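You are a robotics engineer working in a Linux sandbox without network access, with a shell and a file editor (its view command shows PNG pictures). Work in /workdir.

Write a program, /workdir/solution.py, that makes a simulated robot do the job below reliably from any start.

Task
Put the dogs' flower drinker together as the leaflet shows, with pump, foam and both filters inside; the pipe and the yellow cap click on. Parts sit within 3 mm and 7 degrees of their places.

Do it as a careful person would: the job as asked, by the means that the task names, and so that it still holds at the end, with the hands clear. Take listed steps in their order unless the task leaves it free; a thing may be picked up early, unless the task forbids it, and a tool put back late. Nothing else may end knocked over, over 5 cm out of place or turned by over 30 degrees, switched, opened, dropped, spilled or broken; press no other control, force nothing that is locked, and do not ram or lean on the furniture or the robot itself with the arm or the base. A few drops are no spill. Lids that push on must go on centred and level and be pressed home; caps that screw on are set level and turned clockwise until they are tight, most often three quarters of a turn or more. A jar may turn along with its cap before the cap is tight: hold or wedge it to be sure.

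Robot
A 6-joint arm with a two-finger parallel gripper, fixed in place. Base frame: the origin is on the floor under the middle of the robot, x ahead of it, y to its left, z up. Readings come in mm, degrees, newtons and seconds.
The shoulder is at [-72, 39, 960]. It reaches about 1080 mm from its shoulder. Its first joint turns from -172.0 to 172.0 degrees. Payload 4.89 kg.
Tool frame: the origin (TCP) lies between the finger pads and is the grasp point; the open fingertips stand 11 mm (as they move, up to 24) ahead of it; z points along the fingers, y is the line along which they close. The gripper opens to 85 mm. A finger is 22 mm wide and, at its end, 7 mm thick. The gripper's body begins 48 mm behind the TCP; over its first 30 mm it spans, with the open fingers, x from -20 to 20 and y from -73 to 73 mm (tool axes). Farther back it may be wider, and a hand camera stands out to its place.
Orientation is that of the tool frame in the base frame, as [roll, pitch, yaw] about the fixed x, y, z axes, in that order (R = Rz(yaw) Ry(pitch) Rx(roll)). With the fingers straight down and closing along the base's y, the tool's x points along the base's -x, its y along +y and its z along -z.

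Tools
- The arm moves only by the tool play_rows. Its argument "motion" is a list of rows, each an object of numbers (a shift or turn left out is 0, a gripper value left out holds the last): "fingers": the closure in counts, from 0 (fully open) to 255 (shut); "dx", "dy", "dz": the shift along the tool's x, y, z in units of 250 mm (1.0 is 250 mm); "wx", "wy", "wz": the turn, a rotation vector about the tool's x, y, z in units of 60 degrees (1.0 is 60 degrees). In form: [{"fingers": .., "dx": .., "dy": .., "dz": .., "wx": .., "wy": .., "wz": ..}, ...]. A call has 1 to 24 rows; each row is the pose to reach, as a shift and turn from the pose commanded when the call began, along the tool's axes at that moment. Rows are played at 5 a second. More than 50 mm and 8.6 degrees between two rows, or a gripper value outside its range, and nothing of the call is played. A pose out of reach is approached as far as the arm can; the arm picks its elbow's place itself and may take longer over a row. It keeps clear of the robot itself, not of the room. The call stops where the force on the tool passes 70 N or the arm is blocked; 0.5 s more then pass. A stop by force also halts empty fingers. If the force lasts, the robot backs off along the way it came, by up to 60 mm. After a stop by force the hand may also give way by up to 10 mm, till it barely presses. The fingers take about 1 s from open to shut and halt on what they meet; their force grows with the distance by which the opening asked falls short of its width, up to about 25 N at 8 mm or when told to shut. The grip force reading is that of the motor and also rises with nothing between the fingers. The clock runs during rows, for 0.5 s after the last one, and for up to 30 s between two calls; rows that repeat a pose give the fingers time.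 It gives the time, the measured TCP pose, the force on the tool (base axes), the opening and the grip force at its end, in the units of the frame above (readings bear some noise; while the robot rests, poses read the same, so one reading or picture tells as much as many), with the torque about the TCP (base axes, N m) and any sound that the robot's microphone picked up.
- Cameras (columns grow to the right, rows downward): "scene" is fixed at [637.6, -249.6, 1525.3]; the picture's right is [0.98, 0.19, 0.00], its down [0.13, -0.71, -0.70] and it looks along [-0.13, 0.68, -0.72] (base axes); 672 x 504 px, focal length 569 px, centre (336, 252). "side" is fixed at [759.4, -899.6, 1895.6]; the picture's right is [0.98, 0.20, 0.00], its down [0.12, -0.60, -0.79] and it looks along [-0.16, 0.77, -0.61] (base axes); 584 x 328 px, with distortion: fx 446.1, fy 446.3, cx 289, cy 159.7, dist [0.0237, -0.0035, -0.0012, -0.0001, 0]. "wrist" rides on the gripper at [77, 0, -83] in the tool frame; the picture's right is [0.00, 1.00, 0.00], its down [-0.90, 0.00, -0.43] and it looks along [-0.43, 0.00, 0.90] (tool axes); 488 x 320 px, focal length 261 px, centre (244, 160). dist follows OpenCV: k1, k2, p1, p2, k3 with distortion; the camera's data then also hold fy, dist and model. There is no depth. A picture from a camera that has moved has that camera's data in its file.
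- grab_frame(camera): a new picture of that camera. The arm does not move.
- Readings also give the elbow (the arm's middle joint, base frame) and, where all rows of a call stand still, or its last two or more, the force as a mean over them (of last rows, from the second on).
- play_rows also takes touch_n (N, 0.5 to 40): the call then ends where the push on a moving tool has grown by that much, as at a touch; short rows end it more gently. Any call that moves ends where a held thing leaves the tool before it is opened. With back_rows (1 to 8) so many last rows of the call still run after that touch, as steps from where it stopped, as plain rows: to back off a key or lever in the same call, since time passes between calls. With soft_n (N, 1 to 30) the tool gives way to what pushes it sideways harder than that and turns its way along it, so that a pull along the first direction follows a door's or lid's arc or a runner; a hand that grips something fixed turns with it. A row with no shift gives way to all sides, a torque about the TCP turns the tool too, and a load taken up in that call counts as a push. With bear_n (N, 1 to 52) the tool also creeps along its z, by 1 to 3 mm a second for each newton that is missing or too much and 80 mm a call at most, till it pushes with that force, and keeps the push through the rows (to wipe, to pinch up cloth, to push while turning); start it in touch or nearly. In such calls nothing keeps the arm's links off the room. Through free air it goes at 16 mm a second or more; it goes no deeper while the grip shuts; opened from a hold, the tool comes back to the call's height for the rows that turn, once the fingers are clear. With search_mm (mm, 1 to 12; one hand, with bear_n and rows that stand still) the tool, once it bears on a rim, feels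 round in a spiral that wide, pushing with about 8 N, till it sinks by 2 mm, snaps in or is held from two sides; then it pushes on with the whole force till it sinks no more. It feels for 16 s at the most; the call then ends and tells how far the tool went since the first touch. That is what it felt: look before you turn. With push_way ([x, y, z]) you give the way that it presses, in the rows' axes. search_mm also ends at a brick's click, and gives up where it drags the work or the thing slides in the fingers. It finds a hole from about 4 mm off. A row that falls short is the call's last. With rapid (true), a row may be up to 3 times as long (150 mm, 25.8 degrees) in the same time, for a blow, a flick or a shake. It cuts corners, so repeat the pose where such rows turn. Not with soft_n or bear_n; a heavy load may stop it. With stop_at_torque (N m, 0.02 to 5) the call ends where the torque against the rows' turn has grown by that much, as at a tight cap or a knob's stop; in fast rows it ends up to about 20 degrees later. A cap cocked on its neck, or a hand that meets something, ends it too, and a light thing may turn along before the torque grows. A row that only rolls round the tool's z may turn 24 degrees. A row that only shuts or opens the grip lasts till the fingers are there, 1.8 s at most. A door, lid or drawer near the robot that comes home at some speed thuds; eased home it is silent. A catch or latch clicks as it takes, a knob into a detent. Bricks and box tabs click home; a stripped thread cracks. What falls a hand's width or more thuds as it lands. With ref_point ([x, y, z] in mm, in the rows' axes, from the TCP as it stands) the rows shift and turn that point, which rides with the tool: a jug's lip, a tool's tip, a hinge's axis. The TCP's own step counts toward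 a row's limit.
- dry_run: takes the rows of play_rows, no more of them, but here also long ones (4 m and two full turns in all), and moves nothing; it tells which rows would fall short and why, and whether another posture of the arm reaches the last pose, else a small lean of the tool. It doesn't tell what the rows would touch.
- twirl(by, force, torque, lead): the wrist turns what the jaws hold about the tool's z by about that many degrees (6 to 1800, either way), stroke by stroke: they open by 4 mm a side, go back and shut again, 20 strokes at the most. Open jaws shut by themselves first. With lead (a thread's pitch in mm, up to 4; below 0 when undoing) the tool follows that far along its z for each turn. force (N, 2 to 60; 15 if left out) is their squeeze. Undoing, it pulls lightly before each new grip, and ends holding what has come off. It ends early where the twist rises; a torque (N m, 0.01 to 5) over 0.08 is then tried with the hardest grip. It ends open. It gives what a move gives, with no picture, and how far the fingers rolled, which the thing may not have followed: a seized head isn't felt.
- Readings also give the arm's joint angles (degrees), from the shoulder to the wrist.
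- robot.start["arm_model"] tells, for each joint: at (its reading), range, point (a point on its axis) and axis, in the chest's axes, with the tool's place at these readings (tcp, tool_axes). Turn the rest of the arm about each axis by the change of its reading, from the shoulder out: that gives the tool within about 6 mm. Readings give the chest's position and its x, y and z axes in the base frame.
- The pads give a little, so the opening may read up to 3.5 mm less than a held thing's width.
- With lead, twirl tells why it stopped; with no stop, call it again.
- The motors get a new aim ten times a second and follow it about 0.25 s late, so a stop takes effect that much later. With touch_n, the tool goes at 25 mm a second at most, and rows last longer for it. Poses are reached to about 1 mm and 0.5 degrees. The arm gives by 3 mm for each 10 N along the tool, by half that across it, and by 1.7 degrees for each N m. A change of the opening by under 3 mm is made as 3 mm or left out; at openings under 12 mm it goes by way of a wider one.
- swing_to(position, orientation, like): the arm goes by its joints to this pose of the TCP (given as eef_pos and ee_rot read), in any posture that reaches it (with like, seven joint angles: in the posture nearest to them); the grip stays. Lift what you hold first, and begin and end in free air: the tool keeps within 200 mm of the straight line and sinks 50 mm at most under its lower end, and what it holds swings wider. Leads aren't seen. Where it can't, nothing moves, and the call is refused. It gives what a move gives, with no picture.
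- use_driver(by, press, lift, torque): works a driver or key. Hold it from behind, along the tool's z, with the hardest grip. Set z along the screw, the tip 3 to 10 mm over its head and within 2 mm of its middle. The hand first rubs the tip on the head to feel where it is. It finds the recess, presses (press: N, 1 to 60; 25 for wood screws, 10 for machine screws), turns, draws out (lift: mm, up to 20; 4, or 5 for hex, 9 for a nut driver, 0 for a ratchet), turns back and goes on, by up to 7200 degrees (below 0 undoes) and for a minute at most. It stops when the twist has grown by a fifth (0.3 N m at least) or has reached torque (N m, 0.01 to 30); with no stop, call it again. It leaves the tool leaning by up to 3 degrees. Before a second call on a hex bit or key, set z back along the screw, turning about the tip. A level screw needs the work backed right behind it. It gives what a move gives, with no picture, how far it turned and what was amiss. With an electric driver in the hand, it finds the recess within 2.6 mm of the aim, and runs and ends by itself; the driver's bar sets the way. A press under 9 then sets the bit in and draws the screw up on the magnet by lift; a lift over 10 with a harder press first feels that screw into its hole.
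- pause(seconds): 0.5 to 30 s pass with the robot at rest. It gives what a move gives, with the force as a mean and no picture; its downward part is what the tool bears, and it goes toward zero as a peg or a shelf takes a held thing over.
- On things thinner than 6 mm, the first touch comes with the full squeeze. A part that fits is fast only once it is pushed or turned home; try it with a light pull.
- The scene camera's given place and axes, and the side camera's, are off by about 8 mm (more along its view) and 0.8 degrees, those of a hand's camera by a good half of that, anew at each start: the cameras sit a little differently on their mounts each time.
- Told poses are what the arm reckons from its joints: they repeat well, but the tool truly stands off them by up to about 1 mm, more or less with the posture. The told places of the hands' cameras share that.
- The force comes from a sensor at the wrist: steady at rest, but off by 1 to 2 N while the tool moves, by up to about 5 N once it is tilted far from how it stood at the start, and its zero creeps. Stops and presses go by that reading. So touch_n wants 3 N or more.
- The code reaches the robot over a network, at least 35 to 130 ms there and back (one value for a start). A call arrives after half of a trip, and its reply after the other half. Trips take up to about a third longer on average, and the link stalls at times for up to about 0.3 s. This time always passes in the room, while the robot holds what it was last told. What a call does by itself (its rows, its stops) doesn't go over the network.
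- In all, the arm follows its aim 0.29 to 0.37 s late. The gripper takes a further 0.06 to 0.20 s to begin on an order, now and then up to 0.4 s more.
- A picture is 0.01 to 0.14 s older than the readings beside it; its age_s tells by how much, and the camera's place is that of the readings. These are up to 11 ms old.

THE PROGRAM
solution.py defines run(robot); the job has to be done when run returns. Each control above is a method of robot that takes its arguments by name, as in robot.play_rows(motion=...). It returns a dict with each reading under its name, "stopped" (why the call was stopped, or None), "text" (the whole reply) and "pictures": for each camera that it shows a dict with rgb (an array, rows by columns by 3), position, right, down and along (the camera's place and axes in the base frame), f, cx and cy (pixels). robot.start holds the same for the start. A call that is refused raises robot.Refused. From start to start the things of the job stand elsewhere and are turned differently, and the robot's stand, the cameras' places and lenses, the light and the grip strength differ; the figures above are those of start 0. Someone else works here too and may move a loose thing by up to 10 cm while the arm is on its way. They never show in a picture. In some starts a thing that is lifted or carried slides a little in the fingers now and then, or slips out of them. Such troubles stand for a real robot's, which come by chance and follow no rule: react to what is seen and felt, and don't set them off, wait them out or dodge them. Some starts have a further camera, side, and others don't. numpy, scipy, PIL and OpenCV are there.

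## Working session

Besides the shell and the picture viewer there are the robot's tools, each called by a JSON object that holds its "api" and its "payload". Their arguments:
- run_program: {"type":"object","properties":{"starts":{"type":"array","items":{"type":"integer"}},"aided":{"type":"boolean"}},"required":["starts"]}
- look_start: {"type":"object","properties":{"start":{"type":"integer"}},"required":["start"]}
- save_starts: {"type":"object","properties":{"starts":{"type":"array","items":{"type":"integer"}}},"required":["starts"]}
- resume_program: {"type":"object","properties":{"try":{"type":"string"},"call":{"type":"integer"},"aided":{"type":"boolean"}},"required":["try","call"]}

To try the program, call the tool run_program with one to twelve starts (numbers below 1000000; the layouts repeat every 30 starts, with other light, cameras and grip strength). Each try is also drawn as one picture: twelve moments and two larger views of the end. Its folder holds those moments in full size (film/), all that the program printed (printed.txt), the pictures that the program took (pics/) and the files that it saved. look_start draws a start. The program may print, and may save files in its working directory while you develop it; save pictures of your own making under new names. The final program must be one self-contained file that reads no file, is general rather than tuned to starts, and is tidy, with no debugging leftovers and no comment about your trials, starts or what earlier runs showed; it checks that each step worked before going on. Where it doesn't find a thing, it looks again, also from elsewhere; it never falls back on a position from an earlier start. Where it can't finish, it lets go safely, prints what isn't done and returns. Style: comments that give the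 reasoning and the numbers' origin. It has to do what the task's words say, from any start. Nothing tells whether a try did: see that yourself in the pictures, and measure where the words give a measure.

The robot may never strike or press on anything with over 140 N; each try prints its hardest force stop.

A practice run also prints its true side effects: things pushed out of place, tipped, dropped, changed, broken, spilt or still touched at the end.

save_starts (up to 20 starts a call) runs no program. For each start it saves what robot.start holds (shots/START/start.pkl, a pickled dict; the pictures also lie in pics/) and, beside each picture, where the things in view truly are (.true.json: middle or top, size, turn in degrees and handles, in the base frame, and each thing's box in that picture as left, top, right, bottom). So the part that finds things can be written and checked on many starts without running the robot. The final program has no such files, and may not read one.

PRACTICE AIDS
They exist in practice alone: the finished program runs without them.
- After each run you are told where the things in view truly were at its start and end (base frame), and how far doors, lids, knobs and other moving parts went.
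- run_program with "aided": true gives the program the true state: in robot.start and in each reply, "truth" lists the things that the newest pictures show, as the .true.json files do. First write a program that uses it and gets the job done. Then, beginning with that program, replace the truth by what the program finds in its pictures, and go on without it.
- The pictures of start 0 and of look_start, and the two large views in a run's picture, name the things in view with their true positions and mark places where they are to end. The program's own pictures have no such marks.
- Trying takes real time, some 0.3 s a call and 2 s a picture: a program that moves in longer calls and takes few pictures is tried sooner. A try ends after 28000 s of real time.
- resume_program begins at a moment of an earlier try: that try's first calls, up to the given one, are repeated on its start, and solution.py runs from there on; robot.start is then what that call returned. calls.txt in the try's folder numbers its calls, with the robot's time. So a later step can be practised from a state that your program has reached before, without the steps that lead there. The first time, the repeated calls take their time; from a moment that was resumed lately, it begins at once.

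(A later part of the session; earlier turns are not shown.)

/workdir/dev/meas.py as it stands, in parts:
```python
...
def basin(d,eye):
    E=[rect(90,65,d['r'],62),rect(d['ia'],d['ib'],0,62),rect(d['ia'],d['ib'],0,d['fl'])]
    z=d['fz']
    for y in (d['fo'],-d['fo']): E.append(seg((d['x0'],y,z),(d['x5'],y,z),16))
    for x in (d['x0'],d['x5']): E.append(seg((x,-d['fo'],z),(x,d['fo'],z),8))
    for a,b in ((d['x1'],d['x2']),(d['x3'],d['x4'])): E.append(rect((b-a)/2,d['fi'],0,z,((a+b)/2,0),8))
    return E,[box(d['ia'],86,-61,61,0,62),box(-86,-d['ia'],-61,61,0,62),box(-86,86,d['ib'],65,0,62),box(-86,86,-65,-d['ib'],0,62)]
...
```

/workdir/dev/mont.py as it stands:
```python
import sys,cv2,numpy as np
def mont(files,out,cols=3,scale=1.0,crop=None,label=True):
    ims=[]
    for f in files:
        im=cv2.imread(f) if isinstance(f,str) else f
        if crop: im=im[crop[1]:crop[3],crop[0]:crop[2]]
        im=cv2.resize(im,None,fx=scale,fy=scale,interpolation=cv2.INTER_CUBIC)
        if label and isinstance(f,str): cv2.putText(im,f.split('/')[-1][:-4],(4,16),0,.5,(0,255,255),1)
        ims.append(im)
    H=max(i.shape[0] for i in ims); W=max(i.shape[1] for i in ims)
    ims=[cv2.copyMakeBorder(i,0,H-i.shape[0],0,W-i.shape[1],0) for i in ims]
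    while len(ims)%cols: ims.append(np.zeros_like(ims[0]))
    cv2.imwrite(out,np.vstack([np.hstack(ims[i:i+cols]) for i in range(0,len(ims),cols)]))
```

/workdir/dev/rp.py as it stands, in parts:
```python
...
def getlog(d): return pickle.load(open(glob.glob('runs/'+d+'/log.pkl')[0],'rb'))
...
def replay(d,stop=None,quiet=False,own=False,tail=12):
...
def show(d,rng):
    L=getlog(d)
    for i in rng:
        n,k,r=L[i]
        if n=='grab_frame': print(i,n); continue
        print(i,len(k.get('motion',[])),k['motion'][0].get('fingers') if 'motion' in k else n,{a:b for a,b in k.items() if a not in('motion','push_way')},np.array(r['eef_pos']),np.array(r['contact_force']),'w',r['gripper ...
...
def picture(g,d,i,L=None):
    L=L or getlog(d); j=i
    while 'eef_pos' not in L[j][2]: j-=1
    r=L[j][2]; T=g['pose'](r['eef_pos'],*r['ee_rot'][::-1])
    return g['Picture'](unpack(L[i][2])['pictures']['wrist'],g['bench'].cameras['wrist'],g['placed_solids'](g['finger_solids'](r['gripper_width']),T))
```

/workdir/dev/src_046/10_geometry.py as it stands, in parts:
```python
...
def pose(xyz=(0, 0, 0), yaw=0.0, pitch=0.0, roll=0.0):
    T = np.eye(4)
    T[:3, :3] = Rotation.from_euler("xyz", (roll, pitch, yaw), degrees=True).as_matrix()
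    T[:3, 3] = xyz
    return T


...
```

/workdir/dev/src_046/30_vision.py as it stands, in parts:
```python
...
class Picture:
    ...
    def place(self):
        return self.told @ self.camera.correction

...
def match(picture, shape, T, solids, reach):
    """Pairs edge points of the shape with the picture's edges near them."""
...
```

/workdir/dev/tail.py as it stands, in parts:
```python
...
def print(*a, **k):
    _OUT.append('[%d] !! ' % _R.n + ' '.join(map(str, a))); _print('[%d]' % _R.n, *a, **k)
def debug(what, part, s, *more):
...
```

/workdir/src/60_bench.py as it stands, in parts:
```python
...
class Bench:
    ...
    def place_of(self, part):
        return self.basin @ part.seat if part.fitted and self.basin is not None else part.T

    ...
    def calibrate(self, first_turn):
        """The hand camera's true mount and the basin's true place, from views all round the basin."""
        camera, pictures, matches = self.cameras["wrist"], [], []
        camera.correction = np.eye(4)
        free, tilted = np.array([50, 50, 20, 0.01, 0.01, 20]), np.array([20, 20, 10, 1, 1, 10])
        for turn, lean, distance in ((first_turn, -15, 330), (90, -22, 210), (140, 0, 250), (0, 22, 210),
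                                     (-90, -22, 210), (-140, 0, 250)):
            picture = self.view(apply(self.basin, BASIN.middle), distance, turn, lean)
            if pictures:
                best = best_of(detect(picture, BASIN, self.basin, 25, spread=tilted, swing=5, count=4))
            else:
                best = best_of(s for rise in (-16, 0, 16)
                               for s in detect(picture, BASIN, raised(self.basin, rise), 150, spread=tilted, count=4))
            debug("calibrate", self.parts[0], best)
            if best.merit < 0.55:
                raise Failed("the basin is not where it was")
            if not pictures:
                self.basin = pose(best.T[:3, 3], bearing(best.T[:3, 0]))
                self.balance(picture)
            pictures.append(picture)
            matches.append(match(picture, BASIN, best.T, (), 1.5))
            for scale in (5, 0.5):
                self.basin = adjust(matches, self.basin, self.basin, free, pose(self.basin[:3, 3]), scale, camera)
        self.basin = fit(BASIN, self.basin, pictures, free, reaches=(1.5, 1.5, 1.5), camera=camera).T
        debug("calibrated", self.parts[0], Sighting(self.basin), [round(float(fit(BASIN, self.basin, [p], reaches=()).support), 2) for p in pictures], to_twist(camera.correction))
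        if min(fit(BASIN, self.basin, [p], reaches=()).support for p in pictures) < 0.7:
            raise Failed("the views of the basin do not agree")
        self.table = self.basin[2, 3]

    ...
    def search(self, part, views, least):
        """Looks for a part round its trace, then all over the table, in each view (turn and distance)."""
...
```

```bash
cd /workdir && cat > /tmp/t.py <<'EOF'
import sys; sys.path.insert(0,'dev')
from rp import *
d='049_start4049'
g=replay(d,stop=216,quiet=True,own=True)
b=g['bench']; L=getlog(d)
idx=[i for i in range(210,217) if L[i][0]=='grab_frame']; print(idx)
pics=[picture(g,d,i,L) for i in idx]
lid=b.lid(); place=b.place_of(lid); pose=g['pose']
solids=[s for p in b.parts if p.fitted and p is not lid for s in g['placed_solids'](p.shape.solids,place@g['inverse'](lid.seat)@p.seat)]+g['placed_solids'](g['RING'].solids,b.basin@b.parts[8].seat)
for x,y,yaw in [(0,0,0),(0,0,4),(0,0,6),(0,0,8),(-3,0,6),(3,0,6),(0,3,6),(0,-3,6),(-7,0,8),(0,-7,8)]:
    s=g['fit'](lid.shape,place,pics,g['GRAZED'],solids,(4,3,2,1.5),T=place@pose((x,y,0),yaw))
    print((x,y,yaw),round(s.support,2),g['to_twist'](g['inverse'](place)@s.T))
mont([p.rgb[...,::-1].astype(np.uint8).copy() for p in pics],'/tmp/m.png',2,1.3,label=False)
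EOF
python3 /tmp/t.py; cat > /tmp/p.py <<'EOF'
import glob,re,numpy as np
num=lambda s:[float(x) for x in re.findall(r'-?\d+\.?\d*',s)]
hit,miss=[],[]
for f in sorted(glob.glob('runs/0[2-9]*/debug.txt')):
    L=open(f).read().splitlines()
    for i,l in enumerate(L):
        if 'held slid pipe' not in l: continue
        j=i+2; D=[]
        while j<len(L) and re.search(r'\] (down|push|>>)',L[j]):
            if '>>' not in L[j]: D.append(L[j])
            j+=1
        if not D: continue
        lean=[num(re.findall(r'\[([^\]]*)\]',x)[1])[:3] for x in D]
        h=[(v[0]*1 - v[2])/2**.5 for v in lean]
        k=sum('down' in x for x in D); snap=any('snap' in x for x in D)
        n=[np.hypot(v[0],v[2])*np.sign(hh) for v,hh in zip(lean,h)]
        if k==1: hit.append((round(n[0],1),snap))
        else: miss.append((round(n[0],1),k,snap,round(n[k-1],1),f.split('/')[1]))
print('first-go',sorted(h for h,s in hit if s)); print('nosnap',sorted(h for h,s in hit if not s))
for m in sorted(miss): print(*m)
EOF
python3 /tmp/p.py | sed 's/np.float64//g'
```

```text
[104] Trying again: a move was stopped in row 17: the held thing left the tool; the commanded pose is now the measured one.
-> End('end')
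[214, 216]
(0, 0, 0) 0.36 [-1.   2.   0.3 -0.   0.   0.9]
(0, 0, 4) 0.65 [-0.4 -1.1  0.8 -0.1  0.   4.1]
(0, 0, 6) 0.99 [-0.5 -2.9  0.2 -0.   0.   6. ]
(0, 0, 8) 0.63 [-0.8 -1.4  0.1 -0.1  0.   7.5]
(-3, 0, 6) 0.99 [-0.5 -2.9  0.2 -0.   0.   6. ]
(3, 0, 6) 0.97 [-0.4 -2.9  0.3 -0.   0.   5.9]
(0, 3, 6) 0.46 [-0.8  0.8  0.4  0.  -0.   5.9]
(0, -3, 6) 0.99 [-0.5 -2.9  0.2 -0.   0.   6. ]
(-7, 0, 8) 0.65 [-1.4 -1.1  0.8 -0.   0.   7.7]
(0, -7, 8) 0.61 [-0.4 -3.9 -0.   0.  -0.   7. ]
first-go [(-2.5), (-2.4), (-2.3), (-2.2), (-2.1), (-2.0), (-1.9), (-1.9), (-1.9), (-1.9), (-1.9), (-1.9), (-1.8), (-1.8), (-1.8), (-1.7), (-1.7), (-1.7), (-1.7), (-1.7), (-1.6), (-1.6), (-1.6), (-1.6), (-1.6), (-1.6), (-1.6), (-1.5), (-1.5), (-1.5), (-1.5), (-1.5), (-1.4), (-1.4), (-1.4), (-1.4), (-1.4), (-1.4), (-1.3), (-1.3), (-1.3), (-1.2), (-1.2), (-1.2), (-1.2), (-1.1), (-1.1), (-0.9), (-0.9), (-0.9), (-0.9), (-0.9), (-0.9), (-0.9), (-0.8), (-0.7), (-0.7), (-0.7), (-0.5), (-0.5), (-0.3), (-0.3), (0.0), (0.0), (0.0), (0.5), (1.1), (1.3), (1.4), (1.5), (1.6), (1.8), (1.9), (1.9), (2.1), (2.2), (2.3), (2.6), (3.1)]
nosnap [(-2.7), (-1.9), (-1.8), (-1.2), (-0.5), (0.0), (1.2), (1.8)]
-11.8 2 True 3.6 042_start98
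-11.0 2 True 1.5 033_start36
-10.9 2 True 2.9 043_start88
-10.5 2 False 2.8 039_start72
-10.5 2 True -2.1 023_start34
-10.4 2 True -0.1 020_start13
-10.3 2 True 1.7 026_start36
-10.3 2 True 1.8 032_start36
-10.2 2 True -1.7 023_start38
-10.2 2 True -1.2 023_start31
-9.8 2 True 3.0 049_start4045
-9.7 3 True -1.4 042_start107
-9.5 2 True -1.2 023_start40
-9.5 3 True -1.4 039_start79
-9.4 3 True -4.4 032_start49
-9.4 9 True -2.7 039_start82
-9.3 2 True -1.6 034_start58
-9.3 2 True -1.3 020_start7
-9.2 3 True -1.8 048_start4038
-9.1 4 False 6.1 026_start37
-9.0 2 True -0.9 026_start33
-8.8 3 True -1.6 038_start70
-8.3 3 True -1.6 038_start69
-8.3 5 False 4.4 034_start68
-8.3 5 False 4.4 036_start68
-8.1 2 True 1.9 039_start78
-7.9 9 True -3.7 038_start71
-7.3 3 False 4.1 026_start37
0.0 2 True -1.8 023_start32
0.0 2 True 2.4 047_start4036
5.6 23 False 6.2 049_start4042
6.4 23 False 6.5 049_start4042
8.1 9 False -4.3 035_start68
8.7 3 True -1.5 048_start4047
10.3 4 True 2.7 043_start86
10.4 2 True 0.5 032_start223
11.5 9 True -4.1 043_start110
11.6 9 True -3.8 043_start109
14.0 2 False 5.7 047_start4042
```

View /tmp/m.png

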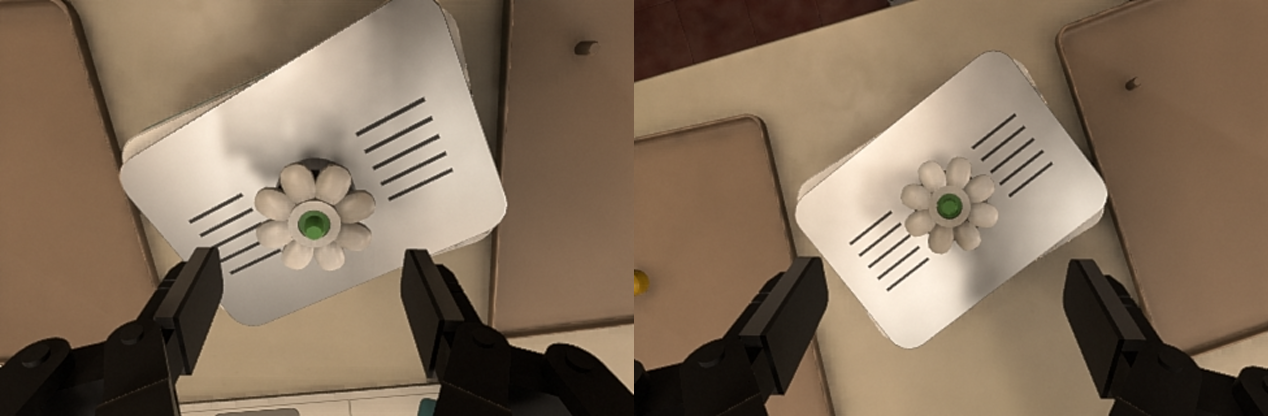

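```bash
cd /workdir && python3 - <<'EOF'
import glob,re,numpy as np
num=lambda s:[float(x) for x in re.findall(r'-?\d+\.?\d*',s)]
for f in sorted(glob.glob('runs/0[2-9]*/debug.txt')):
    for l in open(f):
        m=re.match(r'\[(\d+)\] follow (\w+) m\S+ s(\S+) c\S+ v(\S+)',l)
        if m:
            v=num(l.split('[')[-1])
            if len(v)==6 and np.hypot(*v[:2])>4 and float(m[3])>.55 and float(m[4])>.3: print(f.split('/')[1],m[1],m[2],m[3],v[0],v[1],v[5])
EOF
cat >> /tmp/t.py <<'EOF'
import itertools,time
def near(T): return g['fit'](lid.shape,place,pics,g['GRAZED'],solids,(4,3,2,1.5),T=T)
true=near(place@pose((0,-3,0),6)).T
rng=np.random.default_rng(0); base=place
res=[]
for k in range(14):
    place=true@pose((*rng.uniform(-7,7,2),0),rng.uniform(-9,9)); t=time.time()
    F=sorted((near(place@pose((x,y,0),yaw)) for x,y,yaw in itertools.product((0,-7,7,-14,14),(0,-7,7,-14,14),(0,-4,4,-8,8))),key=lambda s:-s.support)
    t1=time.time()-t
    A=max((near(near(s.T).T) for s in F[:8]),key=lambda s:s.support)
    B=max((near(s.T@pose((0,y,0),yaw)) for s in F[:6] for y in (-2,2) for yaw in (-2,0,2)),key=lambda s:s.support)
    print(round(F[0].support,2),round(A.support,2),round(B.support,2),round(t1,1))
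EOF
python3 /tmp/t.py | tail -14
```

```text
032_start223 63 basin 0.82 -4.5 -0.0 2.6
042_start107 163 basin 0.93 4.5 0.3 -0.1
049_start4049 216 deck 0.70 -12.7 -4.2 6.0
049_start4049 232 deck 0.99 12.6 -0.3 0.0
0.99 0.99 0.99 3.6
0.99 0.99 0.99 3.6
0.72 0.99 0.99 3.7
0.99 0.99 0.99 3.6
0.99 0.99 0.99 3.6
0.99 0.99 0.99 3.4
0.99 0.99 0.99 3.6
0.69 0.99 0.99 3.9
0.99 0.99 0.99 3.6
0.98 0.99 0.99 3.3
0.99 0.99 0.99 3.2
0.99 0.99 0.99 3.1
0.99 0.99 0.99 3.0
0.99 0.99 0.99 3.0
```

```bash
cd /workdir && ls src dev | head -100 && grep -n "def track" -A70 src/30_vision.py
```

```text
dev:
build.sh
cal16.npy
cal16b.npy
cals.pkl
cases
col.py
cs.py
e1.py
e2.py
e3.py
e4.py
e5.py
ed.py
ev_col.py
ev_follow.py
ev_held.py
ev_track.py
final.py
grab_held.py
harvest.py
judge.py
lib0.py
m1.py
m2.py
meas.py
measure.py
mont.py
plan.py
plan2.py
probe_drag.py
rp.py
solution_040.py
solution_046.py
src_014
src_016
src_017
src_018
src_019
src_020
src_023
src_026
src_034
src_039
src_043
src_046
stat_put.py
t1.py
t10.py
t11.py
t2.py
t3.py
t4.py
t5.py
t6.py
t7.py
t8.py
t9.py
tail.py
x_drag.py
x_hop.py
x_narrow.py
x_pinch.py

src:
10_geometry.py
20_shapes.py
30_vision.py
50_arm.py
60_bench.py
70_fitter.py
219:def track(shape, place, pictures, solids):
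220-    """Fits a thing that stands on the table, and may have been pushed by some 15 mm and 10 degrees."""
221-    def near(T):
222-        return fit(shape, place, pictures, GRAZED, solids, (4, 3, 2, 1.5), T=T)
223-
224-    best = near(place)
225-    if best.support < 0.85 and best.share > 0.3:
226-        pushes = itertools.product((0, -7, 7, -14, 14), (0, -7, 7, -14, 14), (0, -4, 4, -8, 8))
227-        pushed = max((near(place @ pose((x, y, 0), yaw)) for x, y, yaw in pushes), key=lambda s: s.support)
228-        best = pushed if pushed.support > best.support + 0.08 else best
229-    return best
230-
231-
232-def coloured(picture, shape, middles):
233-    """For places of the shape's middle: the share of its core that has its colour."""
234-    ring = shape.core * np.array([towards(a) for a in range(0, 360, 45)])
235-    pixels = picture.project(np.asarray(middles)[..., None, :] + ring)
236-    return (picture.shows(shape.pure_colour, pixels) & picture.inside(pixels, 0)).mean(-1)
237-
238-
239-def candidates(picture, shape, rest, radius, solids=(), swing=180, count=6):
240-    """Poses worth a fit: the pose `rest`, moved by up to `radius` and turned about the upright."""
241-    middle = apply(rest, shape.middle)
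242-    step = max(1.3 * picture.pixel_size(middle), shape.reach / 35)
243-    axis = np.arange(-radius, radius + 1e-6, step)
244-    shifts = np.stack(np.meshgrid(axis, axis, [0.0]), -1).reshape(-1, 3)
245-    shifts = shifts[np.linalg.norm(shifts, axis=1) <= radius]
246-    shifts = shifts[coloured(picture, shape, middle + shifts) >= 0.85 * shape.tint]
247-    period = shape.symmetry if tilt(rest) < 5 else 360
248-    turn_step = np.degrees(1.4 * step / shape.reach)
249-    yaws = np.arange(-1, 1, turn_step / min(swing, period / 2)) * min(swing, period / 2) if period else [0]
250-    distance, found = picture.edge_distance(), []
251-    # Within a tile the same edges show, and run the same way.
252-    tile_of = np.rint(shifts[:, :2] / max(100, 1.5 * shape.reach)) @ (1, 1000)
253-    for tile in np.unique(tile_of):
254-        near = shifts[tile_of == tile]
255-        centre = near.mean(0)
256-        slack = step / picture.pixel_size(middle + centre)
257-        for yaw in yaws:
258-            T = pose(middle + centre, yaw) @ pose(-middle) @ rest
259-            rows, here, normals, share = picture.edges_of(shape, T, solids)
260-            if share < 0.3:
261-                continue
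262-            way = np.rint(np.degrees(np.arctan2(normals[:, 1], normals[:, 0])) / 22.5).astype(int) % 8
263-            points, inward, best = apply(T, rows[:, :3]), picture.inward(shape, T, here, normals), near - centre
264-            for points_tried, kept in ((14, 25), (90, 2)):      # a few points weed out most places
265-                few = np.unique(np.linspace(0, len(rows) - 1, points_tried).astype(int))
266-                pixels = picture.project(points[few] + best[:, None])
267-                merit = np.exp(-0.5 * (distance[(way[few], *picture.index(pixels))] / slack) ** 2) @ rows[few, 6]
268-                merit *= picture.shows(shape.colour, pixels + inward[few]).mean(1) / rows[few, 6].sum()
269-                order = np.argsort(-merit)[:kept]
270-                best, merit = best[order], merit[order]
271-            found += [(m, shifted(T, shift)) for m, shift in zip(merit, best)]
272-    chosen = []
273-    for merit, T in sorted(found, key=lambda pair: -pair[0]):
274-        if merit < 0.25 * shape.tint or len(chosen) == count:
275-            break
276-        if all(mismatch(shape, T, other) > 2.5 * step for other in chosen):
277-            chosen.append(T)
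278-    return chosen
279-
280-
281-def aligned(shape, T, like):
282-    """Of all the poses that look like T, the one that is turned least against `like`."""
283-    R = T[:3, :3].T @ like[:3, :3]
284-    yaw = np.degrees(np.arctan2(R[1, 0] - R[0, 1], R[0, 0] + R[1, 1]))
285-    return T @ pose(yaw=yaw - wrap(yaw, shape.symmetry) if shape.symmetry else yaw)
286-
287-
288-def mismatch(shape, A, B):
289-    """About how far the shape's farthest point moves between two poses."""
```

```bash
cd /workdir && cat src/60_bench.py
```

```text
# ------------------------------------------------------------------------------------------------
# The bench: what stands where, and how the robot finds that out
# ------------------------------------------------------------------------------------------------

POCKETED = (FOAM, PUMP, FILTER)     # all other parts are centred by the pipe
TURNING = (DECK, RING)              # these are not round, and nothing keeps them from turning on the pipe
SURE, LIKELY = 0.7, 0.56            # merits: shadows and corners may reach the lower, and half hidden parts no more


class Part:
    def __init__(self, shape, x=0.0, z=0.0):
        self.shape, self.seat = shape, pose((x, 0, z))      # its place in the basin's frame
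        self.fitted = shape is BASIN
        self.clicks, self.clicked = shape in (PIPE, CAP), False
        self.T = None           # where it lies before it is fitted, if that is known
        self.trace = None       # where to look for it first


def normal(shape, T):
    """Of all the poses that look like T, the one nearest to one of the shape's rests."""
    poses = T @ shape.likes
    return poses[(poses[:, 2, :3] @ np.array(shape.rests)[:, 2, :3].T).max(1).argmax()]


def rest_number(shape, T):
    return int(np.argmax([T[2, :3] @ rest[2, :3] for rest in shape.rests]))


def levelled(shape, T, height):
    """The nearest pose in which a part rests on a level floor at that height."""
    rest = shape.rests[rest_number(shape, T)]
    turn = T[:3, :3] @ rest[:3, :3].T
    yaw = np.degrees(np.arctan2(turn[1, 0] - turn[0, 1], turn[0, 0] + turn[1, 1]))
    return pose((*apply(T, shape.middle)[:2], height), yaw) @ rest


def askew(shape):
    """Poses of a part that leans on something, close enough together for a fit to bridge."""
    if shape is PIPE:
        return [shape.grounded(pose(pitch=pitch)) for pitch in (30, 50, 72, 112, 132, 152)]
    return [shape.grounded(pose(pitch=pitch, roll=roll) @ rest) for rest in shape.rests
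            for pitch, roll in ((20, 0), (-20, 0), (0, 20), (0, -20))]


class Bench:
    def __init__(self, robot, arm, parts):
        self.robot, self.arm, self.parts = robot, arm, parts
        self.cameras = {name: Camera() for name in robot.start["pictures"]}
        self.table = 740.0      # a table's usual height, until it is measured
        self.basin = self.centre = None
        self.trays, self.rims, self.fixtures = [], [], []

    def place_of(self, part):
        return self.basin @ part.seat if part.fitted and self.basin is not None else part.T

    def others(self, part):
        """All parts but one, the basin among them, as far as their places are known."""
        return [other for other in self.parts if other is not part and self.place_of(other) is not None]

    def solids(self, parts):
        return [s for part in parts for s in placed_solids(part.shape.solids, self.place_of(part))]

    def things(self, but=None):
        return self.solids(self.others(but))

    def obstacles(self, but=None):
        return self.things(but) + self.rims + self.fixtures + [solid((0, 0, 1, self.table))]

    def floor(self, point):
        """The height of what lies under a point: the table, a tray's floor, or the drinker's lowest open floor."""
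        depth = {BASIN: FLOOR, PAN: POCKET_FLOOR, DECK: DECK_TOP}[self.lid().shape]
        floors = [(T, TRAY.size[:2] / 2, TRAY_FLOOR) for T in self.trays] + [(self.basin, (82, 57), depth)]
        under = [z for T, halves, z in floors if (abs(apply(inverse(T), point)[:2]) < halves).all()]
        return self.table + max(under, default=0)

    def summit(self):
        """The height of the drinker as far as it is built."""
        return self.table + max(p.seat[2, 3] + p.shape.size[2] for p in self.parts if p.fitted)

    def snap(self, name="wrist"):
        fingers = placed_solids(finger_solids(self.arm.opening), self.arm.T) if name == "wrist" else ()
        return Picture(self.robot.grab_frame(camera=name)["pictures"][name], self.cameras[name], fingers)

    def view(self, point, distance, turn=0.0, lean=-22.0):
        """A hand picture of a point, from the pose nearest to the wanted one that is in reach and free.

        The camera is tilted by 25 degrees, so it looks about straight down at the usual lean."""
        heading, solids = self.arm.kinematics.azimuth(point) + turn, self.obstacles()
        body = np.vstack([finger_points(OPEN), BODY])
        changes = itertools.product((0, 30, 60, 120), (0, -30, 30, -60, 60, -turn), (0, 8, -8, 16, -16, 26, 38, 50))
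        for farther, aside, more in sorted(changes, key=lambda c: c[0] + abs(c[1]) / 2 + 2 * abs(c[2])):
            T = hand((0, 0, 0), heading + aside, lean + more)
            T = shifted(T, point - apply(T, LENS + (distance + farther) * SIGHT))
            if clearance(apply(T, body), solids) > 25 and all(self.arm.reaches(raised(T, h), solids) for h in (0, 20)):
                self.arm.travel(T, solids, opening=OPEN)
                return self.snap()
        raise Failed("no view of that place is in reach")

    # ---- The basin ----

    def balance(self, picture):
        """Sets a camera's colours more exactly, by the table top round the basin."""
        ring = apply(self.basin, oblong(115, 90, 0, spacing=20)[:, :3])
        pixels = picture.project(ring[~hidden(ring, picture.place[:3, 3], self.things() + picture.fingers)])
        if picture.inside(pixels).sum() > 8:
            picture.balance(picture.soft[picture.index(pixels[picture.inside(pixels)])])

    def overviews(self):
        """Pictures of the whole table: by the fixed cameras, then by the hand from high up."""
        yield from (self.snap(name) for name in ("scene", "side") if name in self.cameras)
        kinematics = self.arm.kinematics
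        for turn in (-40, -70, -10, 20):
            point = kinematics.points[0] + 650 * towards(kinematics.azimuth(kinematics.tool[:3, 3]) + turn)
            yield self.view(np.r_[point[:2], self.table], 520, lean=-10)

    def find_basin(self):
        """The basin and the leaflet behind it, to about 25 mm."""
        for picture in self.overviews():
            eye, sight = picture.place[:3, 3], picture.place[:3, 2]
            middle = pose(eye + sight * (self.table - eye[2]) / sight[2])
            best = best_of(detect(picture, BASIN, middle, 650, spread=np.array([20, 20, 10, 1, 1, 10])))
            debug("basin", self.parts[0], best)
            if best.merit > 0.6:
                break
        else:
            raise Failed("the basin was not found")
        self.basin = pose(best.T[:3, 3], bearing(best.T[:3, 0]))
        if self.centre is not None:
            return
        self.centre = self.basin[:3, 3]
        azimuth = self.arm.kinematics.azimuth(self.centre)
        behind = pose(self.centre + 260 * towards(azimuth), azimuth)
        best = best_of(detect(picture, LEAFLET, behind, 250, spread=np.array([30, 30, 5, 1, 1, 10]), swing=45))
        debug("leaflet", None, best)
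        # Unseen, it is given all the room behind the basin.
        for T in [best.T] if best.support > 0.6 else [behind @ pose((-60, aside, 0)) for aside in (-150, 150)]:
            self.fixtures += placed_solids(LEAFLET.solids, T)

    def calibrate(self, first_turn):
        """The hand camera's true mount and the basin's true place, from views all round the basin."""
        camera, pictures, matches = self.cameras["wrist"], [], []
        camera.correction = np.eye(4)
        free, tilted = np.array([50, 50, 20, 0.01, 0.01, 20]), np.array([20, 20, 10, 1, 1, 10])
        for turn, lean, distance in ((first_turn, -15, 330), (90, -22, 210), (140, 0, 250), (0, 22, 210),
                                     (-90, -22, 210), (-140, 0, 250)):
            picture = self.view(apply(self.basin, BASIN.middle), distance, turn, lean)
            if pictures:
                best = best_of(detect(picture, BASIN, self.basin, 25, spread=tilted, swing=5, count=4))
            else:
                best = best_of(s for rise in (-16, 0, 16)
                               for s in detect(picture, BASIN, raised(self.basin, rise), 150, spread=tilted, count=4))
            debug("calibrate", self.parts[0], best)
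            if best.merit < 0.55:
                raise Failed("the basin is not where it was")
            if not pictures:
                self.basin = pose(best.T[:3, 3], bearing(best.T[:3, 0]))
                self.balance(picture)
            pictures.append(picture)
            matches.append(match(picture, BASIN, best.T, (), 1.5))
            for scale in (5, 0.5):
                self.basin = adjust(matches, self.basin, self.basin, free, pose(self.basin[:3, 3]), scale, camera)
        self.basin = fit(BASIN, self.basin, pictures, free, reaches=(1.5, 1.5, 1.5), camera=camera).T
        debug("calibrated", self.parts[0], Sighting(self.basin), [round(float(fit(BASIN, self.basin, [p], reaches=()).support), 2) for p in pictures], to_twist(camera.correction))
        if min(fit(BASIN, self.basin, [p], reaches=()).support for p in pictures) < 0.7:
            raise Failed("the views of the basin do not agree")
        self.table = self.basin[2, 3]

    def take_bearings(self):
        for number, turn in enumerate((0, 40, -40, 80, -80)):
            if number % 2 == 0:
                self.find_basin()
            try:
                return self.calibrate(turn)
            except Failed as failure:
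                print(f"Looking again: {failure}.")
        raise Failed("the basin's place could not be measured")

    def lid(self):
        """The topmost of basin, pan and deck: its edges show where the drinker stands."""
        return [p for p in self.parts if p.fitted and p.shape in (BASIN, PAN, DECK)][-1]

    def follow(self, pictures, covers=(), guess=None):
        """Brings the drinker's place up to date; False if the pictures show that it is not there."""
        lid = self.lid()
        place = self.place_of(lid) if guess is None else guess
        solids = [s for p in self.parts if p.fitted and p is not lid
                  for s in placed_solids(p.shape.solids, place @ inverse(lid.seat) @ p.seat)]
        sighting = track(lid.shape, place, pictures, solids + list(covers))
        debug("follow", lid, sighting, to_twist(inverse(self.place_of(lid)) @ sighting.T))
        if sighting.share > 0.3 and sighting.support > 0.55:
            # The deck turns freely on the pipe, so it tells the basin's turn only when all has been moved.
            stayed = lid.shape is DECK and gap(sighting.T, self.place_of(lid))[0] < 5
            self.basin = pose((*sighting.T[:2, 3], self.table), bearing((self.basin if stayed else sighting.T)[:3, 0]))
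        # The less of it is in view, the more a patch of glare counts.
        return sighting.support > min(0.55, 2 * sighting.share) or sighting.share < 0.15

    def refind_drinker(self):
        """Looks for the drinker from farther and farther away, after it has been moved."""
        lid = self.lid()
        for distance, turn in ((300, 0), (420, 0), (420, 90), (420, -90)):
            picture = self.view(self.place_of(lid)[:3, 3], distance, turn, -10)
            best = best_of(detect(picture, lid.shape, self.place_of(lid), 160))
            debug("refind", lid, best)
            if best.merit > 0.55 and self.follow([picture], guess=aligned(lid.shape, best.T, self.place_of(lid))):
                if self.follow([self.view(self.place_of(lid)[:3, 3], 230)]):
                    return
        raise Failed("the drinker was not found again")

    # ---- The loose parts ----

    def plausible(self, part, T, pictures):
        """No thing lies inside another or in the floor, and an upright pump shows its label."""
        shape, slack = part.shape, 3 if len(pictures) > 1 else 7     # one picture tells depth poorly
        edges, middle = apply(T, shape.edges[:, :3]), apply(T, [shape.middle])
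        lowest = edges[edges[:, 2].argmin()]
        if lowest[2] < self.floor(lowest) - slack:
            return False
        bored = shape in (PAN, DECK, RING, CAP)     # the pipe goes through their middles
        firm = self.solids(other for other in self.others(part) if other.fitted) + self.fixtures
        if clearance(edges if bored else np.vstack([edges, middle]), firm) < -4.5:
            return False
        # A loose neighbour may have been knocked aside, so only a deep overlap counts.
        for other in (other for other in self.others(part) if not other.fitted):
            if min(clearance(middle, self.solids([other])),
                   clearance(apply(other.T, [other.shape.middle]), placed_solids(shape.solids, T))) < -1.9:
                return False
        return shape is not PUMP or tilt(T) > 45 or label_contrast(pictures[0], T) > 1.45

    def stands_out(self, part, T, picture):
        """0 to 1: how far a part's colour ends at its outline, and is not just that of its twin."""
        shape = part.shape
        _, pixels, normals, _ = picture.edges_of(shape, T, self.things(part))
        if shape.colour in ("white", "steel") or len(pixels) < 10:      # too much else is grey
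            return 1.0
        step = picture.inward(shape, T, pixels, normals)
        twins = self.solids(other for other in self.others(part) if other.shape.colour == shape.colour)
        outline = ~picture.covers(placed_solids(shape.solids, T), pixels - step)
        inner, outer = pixels + 2 * step, (pixels - 2.5 * step)[outline]
        outer = outer[~picture.covers(twins + picture.fingers, outer)]
        # Shaded steel and white pass for black too, but are lighter than a black part beside them.
        lightest = np.percentile(picture.soft[picture.index(inner)][:, 1], 75)
        spilt = picture.shows(shape.pure_colour, outer) & (picture.soft[picture.index(outer)][:, 1] < 1.3 * lightest)
        return (1 - 0.8 * spilt.sum() / max(len(outer), 10)) * min(1.0, 2.5 * (1 - picture.covers(twins, inner).mean()))

    def sift(self, part, sightings, pictures):
        """The sightings of a part that can be true, the best first. In doubt it has not tumbled."""
        kept = [s for s in sightings if s.merit > 0.3 and self.plausible(part, s.T, pictures)]
        for sighting in kept:
            sighting.merit *= np.mean([self.stands_out(part, sighting.T, picture) for picture in pictures])
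            if rest_number(part.shape, normal(part.shape, sighting.T)):
                sighting.merit *= 0.85 if part.shape is PUMP else 0.95
        return sorted(kept, key=lambda s: -s.merit)

    def spot(self, part, picture, place, radius, postures, spread=ROUGH, count=6):
        """Sightings of a part in these postures, within `radius` of a place and at its height."""
        things = self.things(part)
        found = [s for posture in postures
                 for s in detect(picture, part.shape, shifted(posture, place), radius, things, spread, count=count)]
        return self.sift(part, found, [picture])

    def on_floor(self, point):
        return np.r_[point[:2], self.table + TRAY_FLOOR]

    def beside(self, side):
        """About the middle of the tray to the basin's left (1) or right (-1)."""
        azimuth = self.arm.kinematics.azimuth(self.centre)
        return self.on_floor(self.centre + 300 * towards(azimuth + 90 * side) - 40 * towards(azimuth))

    def survey(self):
        """Looks at the trays on both sides of the basin, and notes all parts that show."""
        views = [(self.view(self.beside(side), 430, -20 * side, -15), self.beside(side)) for side in (-1, 1)]
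        for part in sorted(self.parts[1:], key=lambda p: -p.shape.size.prod()):
            best = best_of(s for view in views for s in self.spot(part, *view, 280, part.shape.rests[:1], count=8))
            if best.merit > 0.6:
                part.T = best.T
            debug("survey", part, best)
        across = self.arm.kinematics.azimuth(self.centre) - 90
        for (picture, place), pegs in zip(views, ([], [PEG])):
            guess = pose((*place[:2], self.table), across)
            best = best_of(detect(picture, TRAY, guess, 180, self.things(), swing=45))
            if best.support < 0.7:
                best = best_of([best, *detect(self.view(place, 540, 0, -10), TRAY, guess, 220, self.things())])
            if best.support > 0.5:
                self.trays.append(best.T)
                self.rims += placed_solids(TRAY.solids[:4] + pegs, best.T)
                self.fixtures += placed_solids(TRAY.solids[4:], best.T)
            debug("tray", None, best)

    def close_view(self, shape, point, turn=0.0, lean=-22.0):
        return self.view(point, 170 + shape.reach / 2, turn, lean)

    def confirm(self, part, picture):
        """The sighting of a part close to where it is thought to lie."""
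        found = detect(picture, part.shape, part.T, 10, self.things(part), LEANING, swing=12, count=3)
        return best_of(s for s in found if self.plausible(part, s.T, [picture]))

    def examine(self, part, rough, least=SURE):
        """Finds out how a part lies near a rough pose, from two sides. Returns the pictures, or None."""
        shape, things = part.shape, self.things(part)
        middle = apply(rough, shape.middle)
        place = np.r_[middle[:2], max(self.floor(middle), apply(rough, shape.points)[:, 2].min())]
        above = self.close_view(shape, middle)
        guesses = self.spot(part, above, place, 45, shape.rests, LOOSE, 3)
        if best_of(guesses).merit < 0.9:
            guesses += self.spot(part, above, place, 45, askew(shape), LOOSE, 3)
        debug("examine above", part, best_of(guesses))
        if best_of(guesses).merit < 0.45:
            return None
        pictures = [above, self.close_view(shape, apply(best_of(guesses).T, shape.middle), 90, 5)]
        # The first picture leaves open how far down its line of sight the part lies.
        found = [fit(shape, raised(s.T, rise), pictures, LOOSE, things, (10, 6, 4, 2.5, 1.5))
                 for s in sorted(guesses, key=lambda s: -s.merit)[:12] for rise in (-14, 0, 14, 28)]
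        best = best_of(self.sift(part, found, pictures))
        debug("examine", part, best)
        if best.merit < least:
            return None
        part.T = best.T
        return pictures

    def search(self, part, views, least):
        """Looks for a part round its trace, then all over the table, in each view (turn and distance)."""
        shape, drinker = part.shape, self.basin[:3, 3]
        places = [self.beside(1), self.beside(-1), self.on_floor(drinker)]
        if part.trace is not None:
            places = [self.on_floor(part.trace)] + sorted(places, key=lambda p: np.linalg.norm(p - part.trace))
        tried = []
        for (turn, distance), place in itertools.product(views, places):
            picture = self.view(place, distance, turn, -10)
            self.refresh_others(part, picture, place)
            found = self.spot(part, picture, place, 300, shape.rests[:1])
            if best_of(found).merit < 0.85:
                found += self.spot(part, picture, place, 300, shape.rests[1:] + askew(shape), LOOSE, 2)
            for height in (20, 50, 74, 102):    # it may lie in the drinker or on it
                if best_of(found).merit < 0.85 and self.table + height < self.summit():
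                    level = drinker + (0, 0, height)
                    found += self.spot(part, picture, level, 110, shape.rests + askew(shape), LOOSE, 2)
            for _ in range(2):
                best = best_of(s for s in found if s.merit > 0.85
                               or all(np.linalg.norm(apply(s.T, shape.middle)[:2] - p) > 20 for p in tried))
                debug("search", part, best)
                if best.merit < 0.45:
                    break
                pictures = self.examine(part, best.T, least)
                if pictures:
                    return pictures
                tried.append(apply(best.T, shape.middle)[:2])
                found.remove(best)
        return None

    def locate(self, part):
        """Finds a loose part and checks on its neighbours. Returns the close pictures that show it."""
        shape, pictures = part.shape, None
        if part.T is not None:
            part.trace = apply(part.T, shape.middle)
            pictures = [self.close_view(shape, part.trace)]
            best = self.confirm(part, pictures[0])
            debug("close", part, best)
            part.T = best.T if best.merit > 0.75 else None
            if part.T is None:
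                best = best_of([best, *self.spot(part, pictures[0], self.on_floor(part.trace), 140, shape.rests[:1])])
                pictures = self.examine(part, best.T) if best.merit > 0.45 else None
        if not pictures:
            pictures = (self.search(part, ((0, 380), (70, 300)), SURE)
                        or self.search(part, ((0, 380), (-70, 450), (140, 380)), LIKELY))
            if not pictures:
                raise Missing(f"the {shape.name} was not found")
            # If it fell, it may have moved the drinker.
            if not self.follow(pictures, placed_solids(shape.solids, part.T)):
                self.refind_drinker()
        part.T, part.trace = normal(shape, part.T), apply(part.T, shape.middle)
        self.refresh_others(part, pictures[0], part.trace)
        return pictures

    def refresh_others(self, part, picture, centre):
        for other in self.parts:
            if other is not part and not other.fitted:
                self.refresh(other, picture, centre)

    def refresh(self, part, picture, centre):
        """Brings a part's place up to date, as far as a picture taken for another part shows it."""
        if part.T is not None:
            seen = fit(part.shape, part.T, [picture], ROUGH, self.things(part), (5, 3, 2, 1.5))
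            if seen.merit > 0.6:
                part.T = seen.T
            if seen.support > 0.5 or seen.share < 0.6:
                return
            part.trace = apply(part.T, part.shape.middle)
        best = best_of(self.spot(part, picture, self.on_floor(centre), 150, part.shape.rests[:1]))
        debug("refresh", part, best)
        part.T = best.T if best.merit > 0.7 else None

    def settle(self, part, earlier, last):
        """Fixes a loose part's pose from close pictures; the last one has the say on where it lies."""
        shape, things = part.shape, self.things(part)
        free = fit(shape, part.T, [*earlier, last], LEANING, things, (4, 3, 2, 1.5))
        flat = levelled(shape, free.T, self.floor(free.T[:3, 3]))
        sighting, rested = (fit(shape, T, [last], LEVEL, things, (4, 3, 2, 1.5)) for T in (free.T, flat))
        if mismatch(shape, flat, free.T) < 2.5 + 0.04 * shape.reach and rested.support > sighting.support - 0.15:
            sighting = rested
        debug("settle", part, sighting, "free %.2f" % free.support, to_twist(inverse(flat) @ free.T), sighting is rested)
        if sighting.support < 0.5 or mismatch(shape, sighting.T, part.T) > 8:
            raise Failed(f"the {shape.name} has moved")
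        part.T = aligned(shape, sighting.T, part.T)

    # ---- The fitted parts ----

    def misfit(self, part):
        """Whether a part lies off its seat, and whether it is turned against it."""
        shape, seat = part.shape, self.basin @ part.seat
        off = to_twist(inverse(seat @ pose(shape.middle)) @ aligned(shape, part.T, seat) @ pose(shape.middle))
        # Parts must sit within 3 mm and 7 degrees, and a picture is good to 1 mm and 2 degrees. The
        # pipe centres pan and deck: if they seem to be aside, the whole drinker has shifted.
        aside, lean = (6, 1.5) if shape in (PAN, DECK) else (2.5, 5)
        high = 4.5 if part.clicks else 2.5      # the click takes the last 2 mm
        if part.clicked:                        # then it is either home or has come off again
            aside, high, lean = 8, 8, 20
        return np.hypot(*off[:2]) > aside or abs(off[2]) > high or np.hypot(*off[3:5]) > lean, abs(off[5]) > 4

    def seat_views(self, part):
        """Pictures of a part's seat: from where the hand is, from straight above and, of a pocket, from its side."""
        part.T = self.basin @ part.seat
        middle = apply(part.T, part.shape.middle)
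        pictures = [self.snap(), self.view(middle, 200)]
        if part.shape in POCKETED:
            across = wrap(bearing(self.basin[:3, 1]) - self.arm.kinematics.azimuth(middle), 180)
            pictures.append(self.view(middle, 200, across, 5))
        return pictures

    def check(self, part, pictures):
        """Whether the pictures show the part in its seat; if not, where they show it is noted."""
        shape = part.shape
        if shape not in (PAN, DECK):
            self.follow(pictures, placed_solids(shape.solids, self.basin @ part.seat))
        seat = self.basin @ part.seat
        things, reaches = self.things(part), (5, 3, 2, 1.5)
        sighting = fit(FLUSH_FILTER if shape is FILTER else shape, seat, pictures, LEANING, things, reaches)
        rival = Sighting(seat)
        if shape in POCKETED:
            # With one edge caught on its pocket's rim, a part looks much the same from above.
            caught = [seat @ pose((0, 0, 4.5), 0, *slant) for slant in ((14, 0), (-14, 0), (0, 14), (0, -14))]
            rival = best_of(fit(shape, T, pictures, LOOSE, things, reaches) for T in caught)
        elif shape in TURNING:
            # One fit bridges only some 3 degrees of the deck's turn.
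            turns = [seat @ pose(yaw=yaw) for yaw in range(-20, 21, 4)]
            rival = best_of(fit(shape, T, pictures, LEANING, things, reaches) for T in turns)
        debug("rival", part, rival, to_twist(inverse(seat) @ aligned(shape, rival.T, seat)))
        sighting = rival if rival.support > sighting.support + 0.08 else sighting
        debug("seated", part, sighting, to_twist(inverse(seat) @ aligned(shape, sighting.T, seat)))
        part.T, part.trace = sighting.T, seat[:3, 3]
        return sighting.merit > 0.55 and not any(self.misfit(part))
```

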